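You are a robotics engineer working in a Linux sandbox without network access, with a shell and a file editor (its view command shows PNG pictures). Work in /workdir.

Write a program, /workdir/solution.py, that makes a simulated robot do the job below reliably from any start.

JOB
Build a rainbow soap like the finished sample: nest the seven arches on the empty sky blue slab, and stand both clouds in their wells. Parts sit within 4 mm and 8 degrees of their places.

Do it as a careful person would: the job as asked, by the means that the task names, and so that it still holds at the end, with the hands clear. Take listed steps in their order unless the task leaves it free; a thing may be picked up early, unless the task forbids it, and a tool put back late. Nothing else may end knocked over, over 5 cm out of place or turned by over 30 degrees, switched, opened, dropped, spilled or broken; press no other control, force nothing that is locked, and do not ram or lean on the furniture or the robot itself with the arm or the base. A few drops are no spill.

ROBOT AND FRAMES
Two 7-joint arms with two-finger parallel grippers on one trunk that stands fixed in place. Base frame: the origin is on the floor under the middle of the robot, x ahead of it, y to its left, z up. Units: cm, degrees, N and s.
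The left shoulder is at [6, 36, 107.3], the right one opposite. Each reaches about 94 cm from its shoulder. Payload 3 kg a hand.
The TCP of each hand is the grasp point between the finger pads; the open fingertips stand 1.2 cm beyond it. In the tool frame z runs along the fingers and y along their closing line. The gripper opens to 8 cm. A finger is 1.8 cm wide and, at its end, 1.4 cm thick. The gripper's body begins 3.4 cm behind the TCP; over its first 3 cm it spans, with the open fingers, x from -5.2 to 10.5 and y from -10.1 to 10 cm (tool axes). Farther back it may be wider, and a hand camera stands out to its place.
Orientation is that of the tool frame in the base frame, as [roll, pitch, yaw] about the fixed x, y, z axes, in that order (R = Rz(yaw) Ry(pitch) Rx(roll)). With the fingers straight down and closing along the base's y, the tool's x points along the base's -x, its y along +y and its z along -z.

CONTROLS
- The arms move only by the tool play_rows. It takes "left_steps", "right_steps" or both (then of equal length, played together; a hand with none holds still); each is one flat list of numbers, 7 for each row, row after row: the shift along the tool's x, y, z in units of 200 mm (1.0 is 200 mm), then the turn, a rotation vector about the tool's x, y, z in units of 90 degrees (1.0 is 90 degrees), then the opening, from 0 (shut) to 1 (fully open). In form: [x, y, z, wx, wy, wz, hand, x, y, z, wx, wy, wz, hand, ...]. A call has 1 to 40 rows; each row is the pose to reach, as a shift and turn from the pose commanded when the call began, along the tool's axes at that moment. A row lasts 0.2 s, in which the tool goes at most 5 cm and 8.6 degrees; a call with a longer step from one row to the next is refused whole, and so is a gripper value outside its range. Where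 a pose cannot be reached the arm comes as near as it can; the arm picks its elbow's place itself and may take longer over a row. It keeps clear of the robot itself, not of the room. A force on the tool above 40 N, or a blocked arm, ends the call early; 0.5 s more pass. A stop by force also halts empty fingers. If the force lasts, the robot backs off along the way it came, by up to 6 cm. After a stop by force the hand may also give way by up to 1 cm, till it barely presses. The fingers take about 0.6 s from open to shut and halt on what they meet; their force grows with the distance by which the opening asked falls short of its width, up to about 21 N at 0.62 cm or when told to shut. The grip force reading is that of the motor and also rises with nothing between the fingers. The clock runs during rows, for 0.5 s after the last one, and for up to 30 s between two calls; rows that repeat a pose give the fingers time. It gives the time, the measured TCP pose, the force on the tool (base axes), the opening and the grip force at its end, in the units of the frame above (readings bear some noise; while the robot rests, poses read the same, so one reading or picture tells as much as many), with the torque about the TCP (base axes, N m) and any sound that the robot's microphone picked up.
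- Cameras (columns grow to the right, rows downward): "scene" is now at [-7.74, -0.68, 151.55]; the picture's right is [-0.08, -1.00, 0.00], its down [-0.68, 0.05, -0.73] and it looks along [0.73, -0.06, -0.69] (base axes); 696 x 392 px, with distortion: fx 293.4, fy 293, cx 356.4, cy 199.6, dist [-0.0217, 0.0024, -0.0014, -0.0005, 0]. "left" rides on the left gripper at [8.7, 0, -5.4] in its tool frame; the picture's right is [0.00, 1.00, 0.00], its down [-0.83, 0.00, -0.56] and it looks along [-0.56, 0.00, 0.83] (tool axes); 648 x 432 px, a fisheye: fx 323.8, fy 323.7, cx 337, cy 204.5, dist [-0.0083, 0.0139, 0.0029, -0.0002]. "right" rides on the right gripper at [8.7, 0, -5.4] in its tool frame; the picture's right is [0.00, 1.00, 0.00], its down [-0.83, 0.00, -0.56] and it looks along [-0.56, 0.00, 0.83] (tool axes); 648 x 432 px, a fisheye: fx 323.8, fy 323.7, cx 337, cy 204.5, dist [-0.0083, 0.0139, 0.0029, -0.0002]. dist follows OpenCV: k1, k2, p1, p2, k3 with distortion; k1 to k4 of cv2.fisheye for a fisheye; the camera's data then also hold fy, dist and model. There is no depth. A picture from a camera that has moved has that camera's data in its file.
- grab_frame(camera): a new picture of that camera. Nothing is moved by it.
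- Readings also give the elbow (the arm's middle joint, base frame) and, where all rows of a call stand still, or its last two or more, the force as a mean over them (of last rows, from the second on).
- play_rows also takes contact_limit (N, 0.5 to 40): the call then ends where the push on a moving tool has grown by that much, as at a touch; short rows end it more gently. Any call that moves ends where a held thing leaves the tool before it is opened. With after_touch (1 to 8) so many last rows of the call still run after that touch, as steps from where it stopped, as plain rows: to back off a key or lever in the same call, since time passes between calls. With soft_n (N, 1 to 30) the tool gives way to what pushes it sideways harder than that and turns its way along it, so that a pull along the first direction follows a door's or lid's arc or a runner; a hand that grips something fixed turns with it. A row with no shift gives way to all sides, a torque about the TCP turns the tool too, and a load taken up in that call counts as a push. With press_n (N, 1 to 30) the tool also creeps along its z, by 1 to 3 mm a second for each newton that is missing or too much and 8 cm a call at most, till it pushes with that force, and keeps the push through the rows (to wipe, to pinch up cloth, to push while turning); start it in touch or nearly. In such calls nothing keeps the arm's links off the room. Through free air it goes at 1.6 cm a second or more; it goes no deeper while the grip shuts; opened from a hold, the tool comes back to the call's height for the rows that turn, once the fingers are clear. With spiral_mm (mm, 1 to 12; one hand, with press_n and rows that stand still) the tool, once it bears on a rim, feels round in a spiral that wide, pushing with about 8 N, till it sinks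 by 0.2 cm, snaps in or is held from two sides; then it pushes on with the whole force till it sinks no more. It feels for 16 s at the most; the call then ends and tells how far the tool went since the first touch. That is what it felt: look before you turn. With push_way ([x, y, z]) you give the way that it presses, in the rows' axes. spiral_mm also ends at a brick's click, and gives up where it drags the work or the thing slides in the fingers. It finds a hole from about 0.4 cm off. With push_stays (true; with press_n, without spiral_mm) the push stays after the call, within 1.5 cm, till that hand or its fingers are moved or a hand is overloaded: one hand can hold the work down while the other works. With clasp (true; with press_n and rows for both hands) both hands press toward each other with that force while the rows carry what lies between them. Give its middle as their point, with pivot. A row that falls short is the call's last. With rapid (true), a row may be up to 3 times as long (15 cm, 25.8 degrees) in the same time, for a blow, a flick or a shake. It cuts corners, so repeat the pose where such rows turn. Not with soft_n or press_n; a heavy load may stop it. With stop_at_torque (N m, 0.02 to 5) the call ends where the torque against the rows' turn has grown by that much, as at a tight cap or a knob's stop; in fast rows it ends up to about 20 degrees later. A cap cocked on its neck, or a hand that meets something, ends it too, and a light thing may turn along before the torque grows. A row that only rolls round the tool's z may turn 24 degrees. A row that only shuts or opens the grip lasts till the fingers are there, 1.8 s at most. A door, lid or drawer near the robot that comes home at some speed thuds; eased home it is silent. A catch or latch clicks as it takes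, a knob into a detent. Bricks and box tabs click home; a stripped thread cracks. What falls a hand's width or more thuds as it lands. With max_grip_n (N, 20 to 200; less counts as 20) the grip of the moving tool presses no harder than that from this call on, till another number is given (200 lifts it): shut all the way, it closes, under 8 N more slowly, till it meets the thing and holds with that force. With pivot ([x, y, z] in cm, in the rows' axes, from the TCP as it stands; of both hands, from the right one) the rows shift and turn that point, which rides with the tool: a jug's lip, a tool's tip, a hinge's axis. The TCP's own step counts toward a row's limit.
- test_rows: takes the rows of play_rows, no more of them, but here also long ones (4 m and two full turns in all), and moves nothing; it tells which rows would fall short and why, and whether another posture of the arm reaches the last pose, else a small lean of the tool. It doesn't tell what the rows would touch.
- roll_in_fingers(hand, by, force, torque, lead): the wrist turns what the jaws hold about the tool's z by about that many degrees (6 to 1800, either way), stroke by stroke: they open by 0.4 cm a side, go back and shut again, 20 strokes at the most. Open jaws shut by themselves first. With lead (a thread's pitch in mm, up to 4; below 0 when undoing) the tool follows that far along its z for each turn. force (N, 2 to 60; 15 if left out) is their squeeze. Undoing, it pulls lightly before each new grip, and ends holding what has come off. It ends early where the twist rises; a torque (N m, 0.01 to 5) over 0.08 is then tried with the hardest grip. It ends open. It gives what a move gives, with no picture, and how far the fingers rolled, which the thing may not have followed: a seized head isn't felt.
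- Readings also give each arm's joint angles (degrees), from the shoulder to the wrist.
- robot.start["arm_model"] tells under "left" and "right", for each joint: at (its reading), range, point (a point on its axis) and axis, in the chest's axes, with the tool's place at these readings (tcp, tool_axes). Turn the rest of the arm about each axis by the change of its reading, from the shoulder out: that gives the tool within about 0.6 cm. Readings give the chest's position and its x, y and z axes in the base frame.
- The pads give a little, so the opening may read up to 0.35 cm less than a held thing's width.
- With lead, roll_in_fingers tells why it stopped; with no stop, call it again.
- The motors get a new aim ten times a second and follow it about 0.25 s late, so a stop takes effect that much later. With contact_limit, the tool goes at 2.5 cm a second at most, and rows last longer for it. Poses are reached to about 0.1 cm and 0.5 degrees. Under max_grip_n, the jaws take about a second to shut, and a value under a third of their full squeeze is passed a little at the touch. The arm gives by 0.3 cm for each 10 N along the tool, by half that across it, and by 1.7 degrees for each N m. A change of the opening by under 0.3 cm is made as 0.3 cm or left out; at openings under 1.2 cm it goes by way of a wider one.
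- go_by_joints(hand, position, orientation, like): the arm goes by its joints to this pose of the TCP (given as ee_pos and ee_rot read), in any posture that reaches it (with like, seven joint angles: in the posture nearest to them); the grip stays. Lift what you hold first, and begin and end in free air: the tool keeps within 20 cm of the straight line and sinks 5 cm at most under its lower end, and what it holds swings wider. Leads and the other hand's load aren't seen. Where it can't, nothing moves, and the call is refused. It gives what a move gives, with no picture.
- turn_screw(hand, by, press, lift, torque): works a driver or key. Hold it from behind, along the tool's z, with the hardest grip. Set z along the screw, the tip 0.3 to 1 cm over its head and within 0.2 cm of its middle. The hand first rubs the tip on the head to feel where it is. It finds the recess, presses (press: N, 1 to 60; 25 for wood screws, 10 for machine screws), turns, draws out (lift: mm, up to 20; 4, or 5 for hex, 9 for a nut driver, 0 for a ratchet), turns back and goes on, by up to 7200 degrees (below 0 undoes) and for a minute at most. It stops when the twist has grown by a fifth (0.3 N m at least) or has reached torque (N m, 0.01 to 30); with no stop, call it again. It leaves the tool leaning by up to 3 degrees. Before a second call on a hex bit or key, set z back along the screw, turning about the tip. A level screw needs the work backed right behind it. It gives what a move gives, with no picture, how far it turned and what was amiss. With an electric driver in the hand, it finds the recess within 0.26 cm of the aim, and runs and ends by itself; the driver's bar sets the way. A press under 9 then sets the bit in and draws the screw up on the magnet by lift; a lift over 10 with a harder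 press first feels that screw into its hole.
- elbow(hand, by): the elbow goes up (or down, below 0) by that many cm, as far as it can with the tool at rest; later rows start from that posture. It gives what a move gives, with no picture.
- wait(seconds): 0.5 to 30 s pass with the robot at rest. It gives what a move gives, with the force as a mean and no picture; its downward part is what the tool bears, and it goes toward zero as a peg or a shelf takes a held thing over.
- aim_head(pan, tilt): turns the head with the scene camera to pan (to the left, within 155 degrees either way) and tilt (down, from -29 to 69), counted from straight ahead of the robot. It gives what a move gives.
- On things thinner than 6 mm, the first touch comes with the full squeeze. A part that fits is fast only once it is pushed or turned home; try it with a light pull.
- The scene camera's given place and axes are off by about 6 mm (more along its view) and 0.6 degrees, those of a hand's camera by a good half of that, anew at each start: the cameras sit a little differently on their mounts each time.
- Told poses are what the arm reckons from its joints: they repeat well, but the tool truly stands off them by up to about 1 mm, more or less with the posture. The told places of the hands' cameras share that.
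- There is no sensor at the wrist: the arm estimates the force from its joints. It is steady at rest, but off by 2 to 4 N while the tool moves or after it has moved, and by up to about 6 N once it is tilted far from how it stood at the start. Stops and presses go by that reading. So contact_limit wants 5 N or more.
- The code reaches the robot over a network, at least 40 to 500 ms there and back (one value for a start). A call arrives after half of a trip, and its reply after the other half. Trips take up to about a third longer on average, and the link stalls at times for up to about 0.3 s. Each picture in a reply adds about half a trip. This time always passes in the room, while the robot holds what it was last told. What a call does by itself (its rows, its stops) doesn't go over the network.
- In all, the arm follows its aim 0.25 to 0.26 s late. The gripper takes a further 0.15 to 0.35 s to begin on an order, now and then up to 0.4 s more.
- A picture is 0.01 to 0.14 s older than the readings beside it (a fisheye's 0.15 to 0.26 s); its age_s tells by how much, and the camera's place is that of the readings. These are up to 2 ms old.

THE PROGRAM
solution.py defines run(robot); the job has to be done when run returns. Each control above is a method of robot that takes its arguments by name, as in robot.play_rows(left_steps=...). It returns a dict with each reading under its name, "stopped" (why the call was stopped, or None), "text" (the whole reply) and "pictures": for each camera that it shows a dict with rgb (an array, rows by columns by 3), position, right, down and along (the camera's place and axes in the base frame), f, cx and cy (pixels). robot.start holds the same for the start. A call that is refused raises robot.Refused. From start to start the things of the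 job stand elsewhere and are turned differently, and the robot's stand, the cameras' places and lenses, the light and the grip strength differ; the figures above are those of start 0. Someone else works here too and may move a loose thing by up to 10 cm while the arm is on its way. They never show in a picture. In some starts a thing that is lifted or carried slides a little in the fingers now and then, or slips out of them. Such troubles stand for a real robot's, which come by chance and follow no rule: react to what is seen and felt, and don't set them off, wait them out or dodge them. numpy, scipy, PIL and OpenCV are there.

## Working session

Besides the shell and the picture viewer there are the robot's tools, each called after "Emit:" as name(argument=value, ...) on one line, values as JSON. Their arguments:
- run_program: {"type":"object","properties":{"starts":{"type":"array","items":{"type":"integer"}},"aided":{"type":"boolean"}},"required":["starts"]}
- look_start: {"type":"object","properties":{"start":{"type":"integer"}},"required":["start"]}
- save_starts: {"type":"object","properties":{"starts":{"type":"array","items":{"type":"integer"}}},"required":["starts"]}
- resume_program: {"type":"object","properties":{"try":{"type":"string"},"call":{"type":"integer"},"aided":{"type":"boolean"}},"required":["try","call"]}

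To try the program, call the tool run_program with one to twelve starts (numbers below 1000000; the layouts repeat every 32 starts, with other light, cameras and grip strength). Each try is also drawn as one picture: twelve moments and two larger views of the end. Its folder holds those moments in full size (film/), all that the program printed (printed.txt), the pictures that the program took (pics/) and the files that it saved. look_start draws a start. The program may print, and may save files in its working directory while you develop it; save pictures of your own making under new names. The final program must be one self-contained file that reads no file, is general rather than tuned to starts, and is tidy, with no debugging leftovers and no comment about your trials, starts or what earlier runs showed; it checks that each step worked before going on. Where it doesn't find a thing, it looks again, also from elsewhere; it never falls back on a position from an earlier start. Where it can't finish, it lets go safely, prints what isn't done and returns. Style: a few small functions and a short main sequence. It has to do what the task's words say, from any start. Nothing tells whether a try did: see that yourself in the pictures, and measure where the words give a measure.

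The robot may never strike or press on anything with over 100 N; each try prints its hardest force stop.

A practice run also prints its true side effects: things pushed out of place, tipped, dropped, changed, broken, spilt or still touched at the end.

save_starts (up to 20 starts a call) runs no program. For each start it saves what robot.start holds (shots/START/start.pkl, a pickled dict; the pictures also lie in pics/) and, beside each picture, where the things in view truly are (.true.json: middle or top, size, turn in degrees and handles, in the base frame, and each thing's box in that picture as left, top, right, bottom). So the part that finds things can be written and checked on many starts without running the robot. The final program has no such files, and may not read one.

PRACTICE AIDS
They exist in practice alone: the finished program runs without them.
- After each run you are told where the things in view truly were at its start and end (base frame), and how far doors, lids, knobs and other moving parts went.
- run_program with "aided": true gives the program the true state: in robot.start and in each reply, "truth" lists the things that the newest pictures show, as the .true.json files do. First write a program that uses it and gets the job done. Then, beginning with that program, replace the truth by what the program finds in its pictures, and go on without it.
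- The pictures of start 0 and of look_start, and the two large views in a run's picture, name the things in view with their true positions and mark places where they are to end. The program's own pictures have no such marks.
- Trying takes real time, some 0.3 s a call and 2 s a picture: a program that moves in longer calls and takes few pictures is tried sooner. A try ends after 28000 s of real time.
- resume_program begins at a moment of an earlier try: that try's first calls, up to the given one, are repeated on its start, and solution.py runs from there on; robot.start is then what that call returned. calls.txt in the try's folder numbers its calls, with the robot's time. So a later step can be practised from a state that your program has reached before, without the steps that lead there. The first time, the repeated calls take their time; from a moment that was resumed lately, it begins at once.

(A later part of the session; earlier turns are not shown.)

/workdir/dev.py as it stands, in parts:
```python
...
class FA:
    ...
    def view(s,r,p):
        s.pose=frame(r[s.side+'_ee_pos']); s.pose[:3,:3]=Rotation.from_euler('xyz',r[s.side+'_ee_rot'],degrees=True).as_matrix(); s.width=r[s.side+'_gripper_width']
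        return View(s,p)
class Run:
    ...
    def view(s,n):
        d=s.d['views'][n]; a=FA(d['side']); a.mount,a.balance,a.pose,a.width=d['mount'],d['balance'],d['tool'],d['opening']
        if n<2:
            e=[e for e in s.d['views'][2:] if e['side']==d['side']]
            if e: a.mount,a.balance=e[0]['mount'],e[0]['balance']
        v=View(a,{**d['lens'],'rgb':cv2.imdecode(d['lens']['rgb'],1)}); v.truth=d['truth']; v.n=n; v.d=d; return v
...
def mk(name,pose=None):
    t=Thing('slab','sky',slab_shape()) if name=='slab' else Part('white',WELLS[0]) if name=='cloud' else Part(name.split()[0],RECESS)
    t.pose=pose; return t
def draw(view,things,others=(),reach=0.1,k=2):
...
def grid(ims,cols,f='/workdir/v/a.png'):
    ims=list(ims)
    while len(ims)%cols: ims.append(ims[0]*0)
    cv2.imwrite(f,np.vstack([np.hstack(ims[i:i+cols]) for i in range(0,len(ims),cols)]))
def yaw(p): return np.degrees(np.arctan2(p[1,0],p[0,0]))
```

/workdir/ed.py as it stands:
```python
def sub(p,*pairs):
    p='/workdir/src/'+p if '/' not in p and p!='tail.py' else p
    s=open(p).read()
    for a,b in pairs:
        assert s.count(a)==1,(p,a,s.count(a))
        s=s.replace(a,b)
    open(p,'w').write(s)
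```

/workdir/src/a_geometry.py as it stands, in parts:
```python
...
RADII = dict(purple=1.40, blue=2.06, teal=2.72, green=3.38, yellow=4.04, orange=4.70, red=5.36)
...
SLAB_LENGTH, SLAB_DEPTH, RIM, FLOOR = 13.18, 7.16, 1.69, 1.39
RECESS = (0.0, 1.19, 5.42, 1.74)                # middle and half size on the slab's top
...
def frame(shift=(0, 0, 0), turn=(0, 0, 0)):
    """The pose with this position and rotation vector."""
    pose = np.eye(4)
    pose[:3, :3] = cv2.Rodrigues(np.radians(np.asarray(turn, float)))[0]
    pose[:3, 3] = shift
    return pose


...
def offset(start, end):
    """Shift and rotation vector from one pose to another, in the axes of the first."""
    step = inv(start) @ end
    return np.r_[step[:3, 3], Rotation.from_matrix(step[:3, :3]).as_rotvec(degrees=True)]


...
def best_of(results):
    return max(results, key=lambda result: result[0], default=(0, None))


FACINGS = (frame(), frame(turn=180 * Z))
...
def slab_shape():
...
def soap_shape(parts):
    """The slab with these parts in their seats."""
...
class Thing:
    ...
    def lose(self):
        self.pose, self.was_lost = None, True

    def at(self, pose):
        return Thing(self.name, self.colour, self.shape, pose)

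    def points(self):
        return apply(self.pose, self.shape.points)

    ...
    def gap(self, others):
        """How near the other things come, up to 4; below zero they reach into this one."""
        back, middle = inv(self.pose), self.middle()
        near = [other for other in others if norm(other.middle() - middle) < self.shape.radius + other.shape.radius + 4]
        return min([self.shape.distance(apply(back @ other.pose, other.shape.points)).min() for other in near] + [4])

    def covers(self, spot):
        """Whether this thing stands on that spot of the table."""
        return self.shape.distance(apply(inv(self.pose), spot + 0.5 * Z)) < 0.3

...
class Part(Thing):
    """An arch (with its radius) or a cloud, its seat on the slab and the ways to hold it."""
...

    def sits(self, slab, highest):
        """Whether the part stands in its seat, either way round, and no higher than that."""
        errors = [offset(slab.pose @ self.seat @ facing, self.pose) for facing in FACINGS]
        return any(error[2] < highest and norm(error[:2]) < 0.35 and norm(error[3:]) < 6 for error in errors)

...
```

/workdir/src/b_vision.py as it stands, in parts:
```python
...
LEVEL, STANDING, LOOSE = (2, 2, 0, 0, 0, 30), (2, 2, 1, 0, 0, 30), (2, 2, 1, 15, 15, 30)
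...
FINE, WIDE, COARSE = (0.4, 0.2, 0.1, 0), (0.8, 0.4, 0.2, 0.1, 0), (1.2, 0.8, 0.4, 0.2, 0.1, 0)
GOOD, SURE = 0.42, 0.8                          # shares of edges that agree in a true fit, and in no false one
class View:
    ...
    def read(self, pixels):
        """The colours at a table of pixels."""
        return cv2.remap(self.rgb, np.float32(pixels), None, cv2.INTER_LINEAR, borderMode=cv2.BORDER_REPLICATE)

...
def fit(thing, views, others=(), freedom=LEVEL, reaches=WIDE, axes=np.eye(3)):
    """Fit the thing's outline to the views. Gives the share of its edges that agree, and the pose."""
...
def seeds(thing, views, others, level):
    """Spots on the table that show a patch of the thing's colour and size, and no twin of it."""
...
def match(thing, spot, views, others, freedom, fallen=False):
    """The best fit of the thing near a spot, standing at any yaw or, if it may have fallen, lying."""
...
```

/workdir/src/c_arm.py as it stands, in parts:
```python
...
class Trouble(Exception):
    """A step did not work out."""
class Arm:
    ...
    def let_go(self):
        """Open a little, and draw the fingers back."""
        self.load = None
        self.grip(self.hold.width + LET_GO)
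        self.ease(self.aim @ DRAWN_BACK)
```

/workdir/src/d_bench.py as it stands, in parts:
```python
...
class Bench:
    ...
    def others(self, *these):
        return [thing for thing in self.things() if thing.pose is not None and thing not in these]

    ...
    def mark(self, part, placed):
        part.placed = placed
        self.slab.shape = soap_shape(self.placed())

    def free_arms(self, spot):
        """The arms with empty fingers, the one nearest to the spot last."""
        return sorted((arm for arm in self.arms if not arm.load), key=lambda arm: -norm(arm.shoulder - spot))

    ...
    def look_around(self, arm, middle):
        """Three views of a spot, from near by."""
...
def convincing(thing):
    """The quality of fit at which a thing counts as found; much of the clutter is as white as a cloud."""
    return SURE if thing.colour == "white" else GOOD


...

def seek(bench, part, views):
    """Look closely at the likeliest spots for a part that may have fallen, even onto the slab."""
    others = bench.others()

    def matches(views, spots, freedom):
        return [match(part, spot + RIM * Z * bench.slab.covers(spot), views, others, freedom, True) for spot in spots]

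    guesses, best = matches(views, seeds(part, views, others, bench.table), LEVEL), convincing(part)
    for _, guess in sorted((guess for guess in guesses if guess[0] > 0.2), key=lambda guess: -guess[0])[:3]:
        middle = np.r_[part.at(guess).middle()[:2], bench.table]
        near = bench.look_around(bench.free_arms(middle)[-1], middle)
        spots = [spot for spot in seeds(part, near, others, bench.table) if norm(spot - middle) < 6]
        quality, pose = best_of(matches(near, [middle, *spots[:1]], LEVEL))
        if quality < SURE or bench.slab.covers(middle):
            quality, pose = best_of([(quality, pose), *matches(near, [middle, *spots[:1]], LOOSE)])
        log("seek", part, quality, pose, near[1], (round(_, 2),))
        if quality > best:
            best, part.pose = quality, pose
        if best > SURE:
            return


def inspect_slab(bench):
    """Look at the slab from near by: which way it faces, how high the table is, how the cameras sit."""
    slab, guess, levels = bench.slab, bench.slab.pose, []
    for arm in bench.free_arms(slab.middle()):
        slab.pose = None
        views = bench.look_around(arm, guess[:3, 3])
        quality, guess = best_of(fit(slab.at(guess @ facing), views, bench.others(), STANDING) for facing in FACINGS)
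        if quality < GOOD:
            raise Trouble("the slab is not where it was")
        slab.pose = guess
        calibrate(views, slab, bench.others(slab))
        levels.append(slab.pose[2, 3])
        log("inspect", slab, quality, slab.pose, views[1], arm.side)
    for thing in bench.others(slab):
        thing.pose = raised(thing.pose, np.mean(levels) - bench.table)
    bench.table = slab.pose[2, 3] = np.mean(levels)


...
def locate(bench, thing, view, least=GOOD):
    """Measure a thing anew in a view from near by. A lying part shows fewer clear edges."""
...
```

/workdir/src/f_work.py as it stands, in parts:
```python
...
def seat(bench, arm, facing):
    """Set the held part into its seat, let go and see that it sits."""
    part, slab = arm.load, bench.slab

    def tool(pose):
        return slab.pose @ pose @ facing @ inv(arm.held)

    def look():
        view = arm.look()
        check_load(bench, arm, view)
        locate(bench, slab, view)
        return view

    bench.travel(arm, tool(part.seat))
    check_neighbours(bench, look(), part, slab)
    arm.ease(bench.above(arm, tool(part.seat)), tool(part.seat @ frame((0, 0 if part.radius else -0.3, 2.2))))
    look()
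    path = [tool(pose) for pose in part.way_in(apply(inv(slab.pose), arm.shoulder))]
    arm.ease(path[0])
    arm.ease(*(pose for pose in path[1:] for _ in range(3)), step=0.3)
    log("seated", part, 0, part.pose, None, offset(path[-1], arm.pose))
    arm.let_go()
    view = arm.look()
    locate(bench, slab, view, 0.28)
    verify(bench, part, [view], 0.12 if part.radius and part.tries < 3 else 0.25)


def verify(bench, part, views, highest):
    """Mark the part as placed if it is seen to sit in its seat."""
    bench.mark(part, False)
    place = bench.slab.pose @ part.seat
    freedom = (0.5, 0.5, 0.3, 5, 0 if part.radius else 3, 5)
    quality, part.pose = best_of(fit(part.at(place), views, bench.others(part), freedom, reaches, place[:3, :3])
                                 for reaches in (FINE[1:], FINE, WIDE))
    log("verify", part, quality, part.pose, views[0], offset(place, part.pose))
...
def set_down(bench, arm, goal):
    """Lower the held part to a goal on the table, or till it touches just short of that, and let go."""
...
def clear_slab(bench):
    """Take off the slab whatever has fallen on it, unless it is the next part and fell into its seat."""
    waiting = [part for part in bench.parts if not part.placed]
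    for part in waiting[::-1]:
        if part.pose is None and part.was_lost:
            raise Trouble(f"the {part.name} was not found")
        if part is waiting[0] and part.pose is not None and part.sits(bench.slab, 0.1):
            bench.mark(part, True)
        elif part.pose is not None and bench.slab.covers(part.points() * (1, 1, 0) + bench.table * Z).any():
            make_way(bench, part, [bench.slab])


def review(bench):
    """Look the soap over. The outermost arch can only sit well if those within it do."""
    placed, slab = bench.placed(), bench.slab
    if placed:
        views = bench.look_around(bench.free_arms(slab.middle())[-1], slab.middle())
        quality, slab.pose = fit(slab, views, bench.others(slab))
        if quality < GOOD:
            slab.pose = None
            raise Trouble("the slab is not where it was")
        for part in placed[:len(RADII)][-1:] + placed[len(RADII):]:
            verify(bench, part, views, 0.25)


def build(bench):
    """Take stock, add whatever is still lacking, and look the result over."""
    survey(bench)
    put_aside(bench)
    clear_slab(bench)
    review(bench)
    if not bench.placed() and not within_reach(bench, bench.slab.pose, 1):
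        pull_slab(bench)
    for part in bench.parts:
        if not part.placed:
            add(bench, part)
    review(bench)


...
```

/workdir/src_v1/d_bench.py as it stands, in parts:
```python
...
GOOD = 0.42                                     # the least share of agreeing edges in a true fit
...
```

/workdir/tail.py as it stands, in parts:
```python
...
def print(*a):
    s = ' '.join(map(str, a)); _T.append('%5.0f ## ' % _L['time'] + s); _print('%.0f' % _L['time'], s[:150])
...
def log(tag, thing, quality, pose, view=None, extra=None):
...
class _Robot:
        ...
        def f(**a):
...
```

View /workdir/v/a.png

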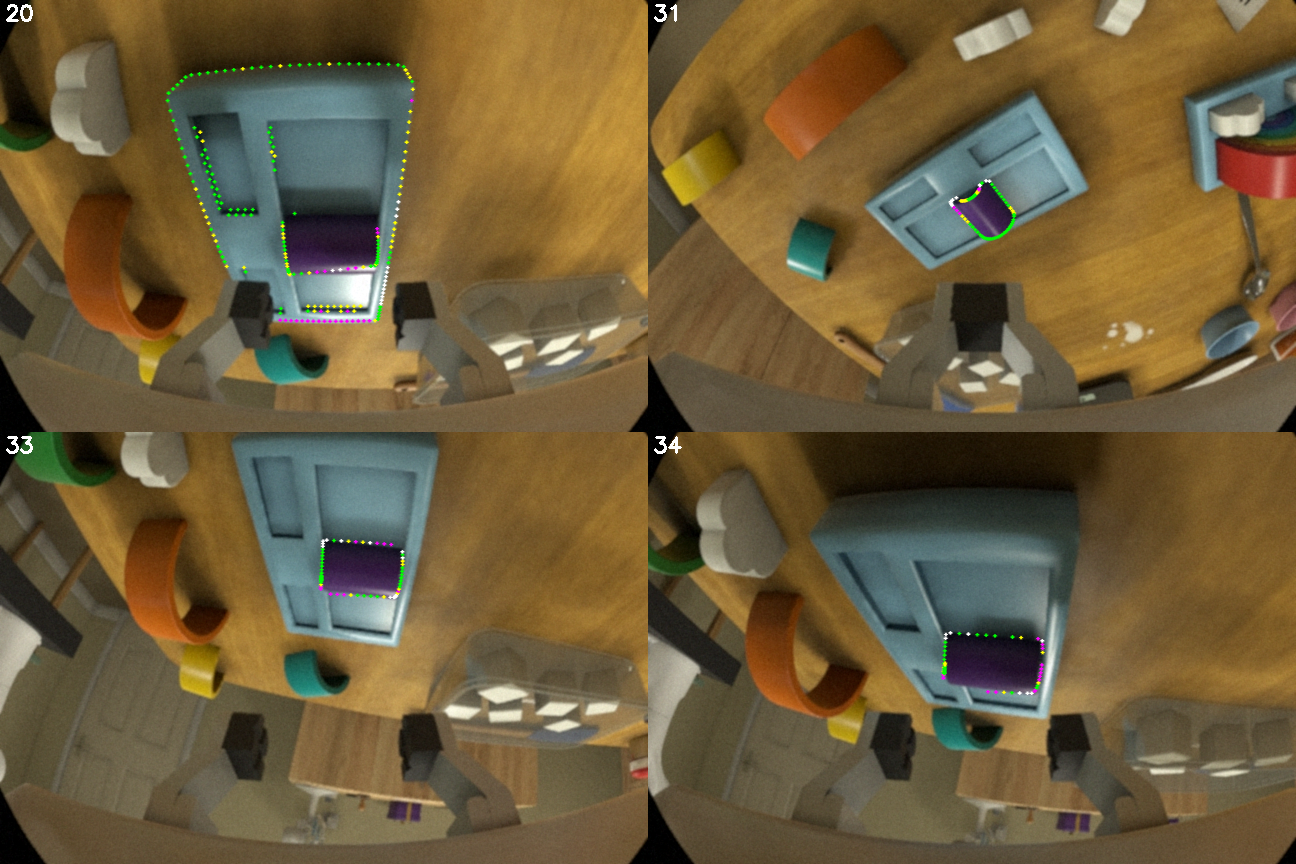

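```bash
cd /workdir; cat > t.py <<'EOF'
from dev import *
import time
r=Run('034_start20'); V=[r.view(n) for n in range(157,163)]
for t in V[-1].truth:
    if 'orange' in t['name'] or 'slab' in t['name']: print(t)
o=mk('orange arch'); slab=mk('slab',[p for tag,name,q,p,k in r.d['log'] if name=='slab' and p is not None][-1])
parts=[Part(c,RECESS) for c in list(RADII)[:5]]; slab.shape=soap_shape(parts)
for s in seeds(o,V,[slab],76.04):
    for fr in (LEVEL,LOOSE):
        t0=time.time(); q,p=match(o,s,V,[],fr,True); f=o.at(p)
        print(s,round(q,2),p[:3,3],'rot',offset(frame(p[:3,3],yaw(p)*Z),p)[3:],'gap',round(f.gap([slab]),2),round(slab.gap([f]),2),round(f.points()[:,2].min()-76,2),round(time.time()-t0,1))
ims=[draw(V[0],[o.at(match(o,seeds(o,V,[slab],76.04)[0],V,[],LOOSE,True)[1])],k=2)[0:432,400:1048]]
r=Run('034_start33'); V=[r.view(n) for n in (57,58,59)]; o=mk('red arch')
for fr in (LEVEL,LOOSE):
    q,p=match(o,np.array([68,22.5,76.02]),V,[],fr,True); f=o.at(p)
    print(round(q,2),p[:3,3],'rot',offset(frame(p[:3,3],yaw(p)*Z),p)[3:],round(f.points()[:,2].min()-76,2))
ims+=[draw(v,[f],k=1) for v in V]
grid(ims,2)
EOF
python3 t.py
```

```text
{'name': 'sky blue soap slab', 'centre': [74.9, 0.1, 77.1], 'size': [13.2, 7.2, 2.2], 'yaw': -85.0, 'tilt': 0, 'foot_top_z': [76.0, 78.1]}
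{'name': 'orange soap arch', 'centre': [68.6, -5.0, 79.3], 'size': [9.4, 3.4, 4.7], 'yaw': -139.0, 'tilt': 12, 'foot_top_z': [76.0, 82.5]}
[68.2  -5.6  76.04] 0.66 [68.78 -4.29 76.04] rot [0. 0. 0.] gap -0.27 -0.68 0.04 2.2
[68.2  -5.6  76.04] 0.92 [68.9  -4.63 76.96] rot [ -0.57 -12.02  -0.06] gap 0.08 0.08 -0.03 2.3
[64.2  24.8  76.04] 0.2 [62.28 22.42 77.74] rot [90. -0. -0.] gap 4 4 0.04 2.1
[64.2  24.8  76.04] 0.28 [62.48 22.47 78.14] rot [ 95.11  11.49 -12.69] gap 4 4 -0.8 2.0
[64.6  16.   76.04] 0.13 [66.68 18.35 77.74] rot [90.  0.  0.] gap 4 4 0.04 2.0
[64.6  16.   76.04] 0.21 [62.58 19.14 79.2 ] rot [ 89.63 -13.3   13.38] gap 4 4 0.21 2.1
0.6 [68.02 22.13 76.02] rot [ 0.  0. -0.] 0.02
0.64 [68.03 22.14 75.94] rot [  0.24 -12.78   0.03] -1.25
```

View /workdir/v/a.png

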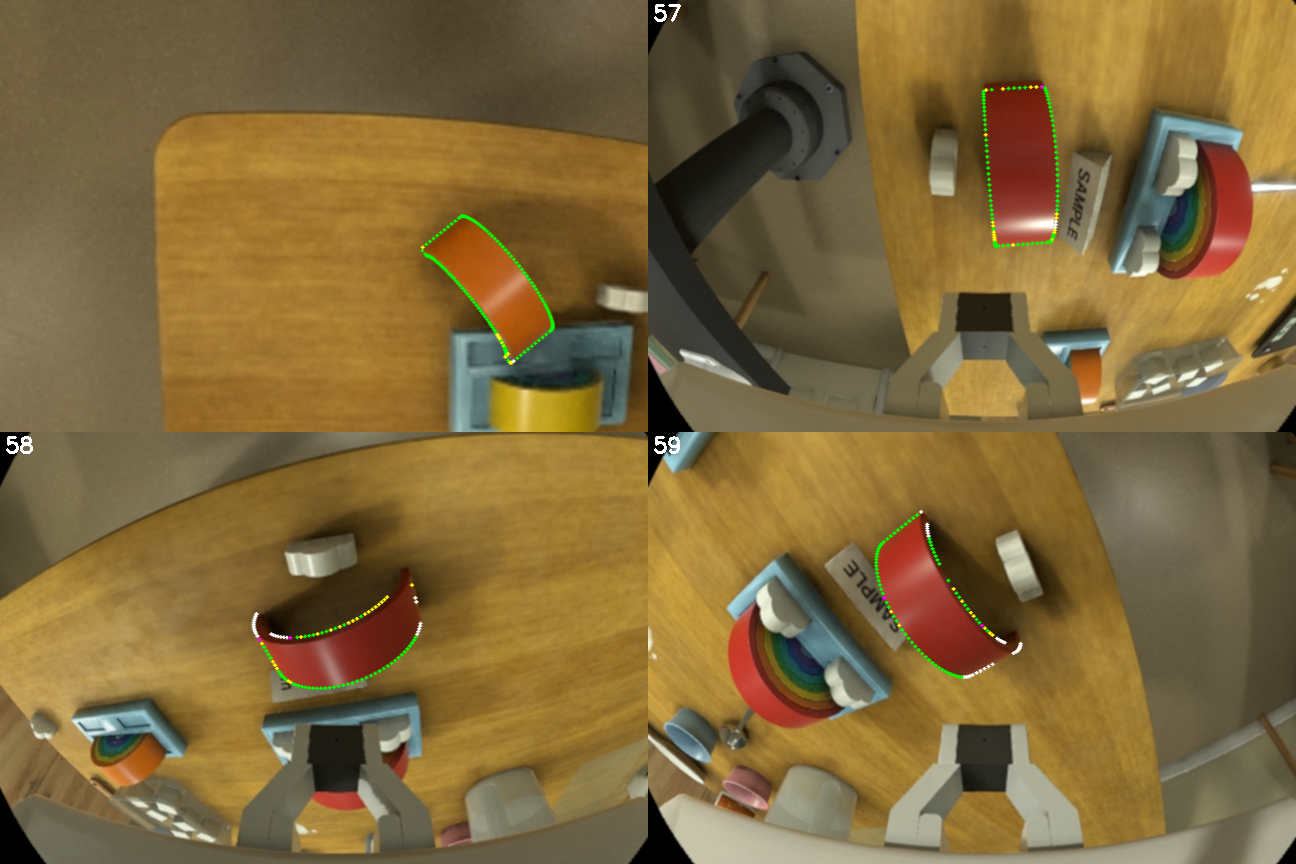

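```bash
cd /workdir; cat > t.py <<'EOF'
from ed import sub
s=open('/workdir/src/d_bench.py').read()
a=s.index('def seek('); b=s.index('def inspect_slab(')
s=s[:a]+'''def match_fallen(bench, part, spot, views):
    """The best fit of a part that stands or lies near a spot; one that leans has to be clearly better."""
    spot = spot + RIM * Z * bench.slab.covers(spot)
    level = match(part, spot, views, bench.others(), LEVEL, fallen=True)
    if level[0] > SURE:
        return level
    quality, pose = match(part, spot, views, bench.others(), LOOSE, fallen=True)
    above_table = part.at(pose).points()[:, 2].min() > bench.table - 0.5
    return (quality, pose) if quality > level[0] + 0.1 and above_table else level


def seek(bench, part, views):
    """Look closely at the likeliest spots for a part that may have fallen, even onto the slab."""
    guesses = [match_fallen(bench, part, spot, views) for spot in seeds(part, views, bench.others(), bench.table)]
    best = convincing(part), None
    for promise, guess in sorted(guesses, key=lambda guess: -guess[0])[:3]:
        if promise > best[0] - 0.25 * (best[1] is None) * (2 if part.colour == "white" else 1):
            middle = np.r_[part.at(guess).middle()[:2], bench.table]
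            near = bench.look_around(bench.free_arms(middle)[-1], middle)
            spots = [spot for spot in seeds(part, near, bench.others(), bench.table) if norm(spot - middle) < 6]
            found = best_of(match_fallen(bench, part, spot, near) for spot in [middle, *spots[:1]])
            log("seek", part, *found, near[1], (round(float(promise), 2),))
            best = best_of([best, found])
    part.pose = best[1]


'''+s[b:]
s=s.replace('''        if promise > best[0] - 0.25 * (best[1] is None) * (2 if part.colour == "white" else 1):
''','''        if promise > (0.2 if best[1] is None else best[0]):
''')
open('/workdir/src/d_bench.py','w').write(s)
sub('f_work.py',
('''    arm.let_go()
    view = arm.look()
    locate(bench, slab, view, 0.28)
    verify(bench, part, [view], 0.12 if part.radius and part.tries < 3 else 0.25)


def verify(bench, part, views, highest):
    """Mark the part as placed if it is seen to sit in its seat."""
    bench.mark(part, False)
''','''    arm.let_go()
    if not verify(bench, [part], [arm.look()]):
        bench.mark(part, True)
        review(bench)


def verify(bench, parts, views):
    """Measure the slab and these parts on it. Tells whether they all sit in their seats."""
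    slab = bench.slab
    for part in parts:
        bench.mark(part, False)
    quality, slab.pose = best_of(fit(slab, views, bench.others(slab), LEVEL, reaches) for reaches in (WIDE, COARSE))
'''))
EOF
sed -n '/^def verify/,/^def set_down/p' src/f_work.py | head -3 >/dev/null; python3 t.py; sed -n '/^def verify/,/^def set_down/p' src/f_work.py
```

```text
def verify(bench, parts, views):
    """Measure the slab and these parts on it. Tells whether they all sit in their seats."""
    slab = bench.slab
    for part in parts:
        bench.mark(part, False)
    quality, slab.pose = best_of(fit(slab, views, bench.others(slab), LEVEL, reaches) for reaches in (WIDE, COARSE))
    place = bench.slab.pose @ part.seat
    freedom = (0.5, 0.5, 0.3, 5, 0 if part.radius else 3, 5)
    quality, part.pose = best_of(fit(part.at(place), views, bench.others(part), freedom, reaches, place[:3, :3])
                                 for reaches in (FINE[1:], FINE, WIDE))
    log("verify", part, quality, part.pose, views[0], offset(place, part.pose))
    if quality < GOOD:
        part.lose()
    if quality < GOOD or not part.sits(bench.slab, highest):
        raise Trouble(f"the {part.name} does not sit in its seat")
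    bench.mark(part, True)


def set_down(bench, arm, goal):
```

```bash
cd /workdir; cat > t.py <<'EOF'
from ed import sub
s=open('/workdir/src/f_work.py').read()
a=s.index('    if not verify(bench, [part]'); b=s.index('def set_down(')
s=s[:a]+'''    view = arm.look()
    locate(bench, slab, view, 0.28)
    if not seen_in_seat(bench, part, [view]):
        review(bench)


def seen_in_seat(bench, part, views):
    """Measure a part that was put into its seat, and tell whether it sits well."""
    place, freedom = bench.slab.pose @ part.seat, (0.5, 0.5, 0.3, 5, 0 if part.radius else 3, 5)
    bench.mark(part, False)
    quality, pose = best_of(fit(part.at(place), views, bench.others(part), freedom, reaches, place[:3, :3])
                            for reaches in (FINE[1:], FINE, WIDE))
    log("verify", part, quality, pose, views[0], offset(place, pose))
    bench.mark(part, True)
    part.pose = pose if quality > GOOD else None
    return part.sits(bench.slab)


def review(bench):
    """Look the soap over from three sides. The outermost arch can only sit well if those within it do."""
    placed, slab = bench.placed(), bench.slab
    if not placed:
        return
    views = bench.look_around(bench.free_arms(slab.middle())[-1], slab.middle())
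    quality, slab.pose = best_of(fit(slab, views, bench.others(slab), LEVEL, reaches) for reaches in (WIDE, COARSE))
    log("review", slab, quality, slab.pose, views[1])
    if quality < GOOD:
        slab.lose()
        raise Trouble("the slab is not where it was")
    for part in placed[:len(RADII)][-1:] + placed[len(RADII):]:
        if not seen_in_seat(bench, part, views):
            bench.mark(part, False)
            part.was_lost = True
            raise Trouble(f"the {part.name} does not sit in its seat")


'''+s[b:]
a=s.rindex('def review('); b=s.index('def build(')
s=s[:a]+s[b:]
open('/workdir/src/f_work.py','w').write(s)
sub('f_work.py',('if part is waiting[0] and part.pose is not None and part.sits(bench.slab, 0.1):','if part is waiting[0] and part.sits(bench.slab):'))
sub('a_geometry.py',('''    def sits(self, slab, highest):
        """Whether the part stands in its seat, either way round, and no higher than that."""
        errors = [offset(slab.pose @ self.seat @ facing, self.pose) for facing in FACINGS]
''','''    def sits(self, slab):
        """Whether the part stands in its seat, either way round. At first an arch must be right down in it."""
        highest = 0.12 if self.radius and self.tries < 3 else 0.25
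        errors = [offset(slab.pose @ self.seat @ facing, self.pose) for facing in FACINGS if self.pose is not None]
'''))
sub('d_bench.py',('''    spot = spot + RIM * Z * bench.slab.covers(spot)
    level = match(part, spot, views, bench.others(), LEVEL, fallen=True)
''','''    spot, freedom = (spot + RIM * Z, STANDING) if bench.slab.covers(spot) else (spot, LEVEL)
    level = match(part, spot, views, bench.others(), freedom, fallen=True)
'''))
EOF
python3 t.py; cat > t.py <<'EOF'
from dev import *
r=Run('034_start33'); V=[r.view(n) for n in (73,74,75)]
stale=[p for tag,name,q,p,k in r.d['log'] if name=='slab' and k==67][-1]
slab=mk('slab',stale); slab.shape=soap_shape([Part(c,RECESS) for c in list(RADII)[:6]])
print(stale[:3,3],[t['centre'] for t in V[0].truth if 'slab' in t['name']])
for re in (WIDE,COARSE,(2,)+COARSE): q,p=fit(slab,V,[],LEVEL,re); print(q,p[:3,3])
for re in (WIDE,COARSE,(2,)+COARSE): q,p=fit(slab.at(frame((1,1.2,0))@p),V,[],LEVEL,re); print(q,p[:3,3])
r=Run('034_start20'); V=[r.view(n) for n in (30,31,32)]
slab=mk('slab',[p for tag,name,q,p,k in r.d['log'] if name=='slab' and k==20][-1]); slab.shape=soap_shape([Part('purple',RECESS)])
q,slab.pose=fit(slab,V,[]); print(q,slab.pose[:3,3],[t['centre'] for t in V[0].truth if 'slab' in t['name']]); slab.shape=slab_shape()
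o=mk('purple arch'); place=slab.pose@o.seat
for re in (FINE[1:],FINE,WIDE): q,p=fit(o.at(place),V,[slab],(0.5, 0.5, 0.3, 5, 0, 5),re,place[:3,:3]); print(q,offset(place,p))
EOF
python3 t.py
```

```text
[76.35 -3.34 76.02] [[76.3, -2.1, 77.1]]
0.453416149068323 [76.29 -2.83 76.02]
0.9356846473029046 [76.26 -2.   76.02]
0.9356846473029046 [76.26 -2.   76.02]
0.11538461538461539 [77.01 -0.78 76.02]
0.09247311827956989 [78.01 -0.29 76.02]
0.06941431670281996 [79.29 -0.76 76.02]
0.9361393323657474 [77.41  0.6  76.01] [[77.4, 0.7, 77.1]]
0.7987804878048781 [-0.04 -0.01 -0.08  0.04 -0.    0.17]
0.6919831223628692 [-0.09 -0.13  0.14 -9.5   0.06 -1.96]
0.711864406779661 [-0.1  -0.13  0.15 -9.44  0.22 -2.59]
```

```bash
cd /workdir; ls; wc -l src/*.py; cat mk.sh mkfinal.sh
```

```text
ba.py
cam.py
dev.py
devarm.py
ed.py
ev_search.py
ev_slab.py
exp_cloud.py
exp_drag.py
exp_drop.py
exp_elbow.py
exp_lay.py
exp_pull.py
exp_slip.py
exp_stop.py
exp_touch.py
exp_tumble.py
m2.py
maps.py
mk.sh
mkdrop.sh
mkfinal.sh
mklay.sh
mktumble.sh
mont.py
mp.py
o1.txt
o2.txt
pics
plan_test.py
reach.py
runs
shots
solution.py
solution_fallback1.py
src
src_v1
st.py
start0
sv.py
t.py
t2.py
t3.py
tab.py
tail.py
tail_survey.py
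truth.py
tumble_solution.bak
v
  331 src/a_geometry.py
  221 src/b_vision.py
   96 src/c_arm.py
  221 src/d_bench.py
  150 src/e_plan.py
  233 src/f_work.py
 1252 total
#!/bin/bash
cd /workdir; cat src/*.py tail.py > solution.py; python3 -m pyflakes solution.py 2>/dev/null; python3 -c "import ast;ast.parse(open('solution.py').read())"
#!/bin/bash
cd /workdir; cat src/*.py | grep -v '^ *log(' > solution.py; python3 -m pyflakes solution.py; python3 -c "import ast;ast.parse(open('solution.py').read())"; wc -l solution.py
```

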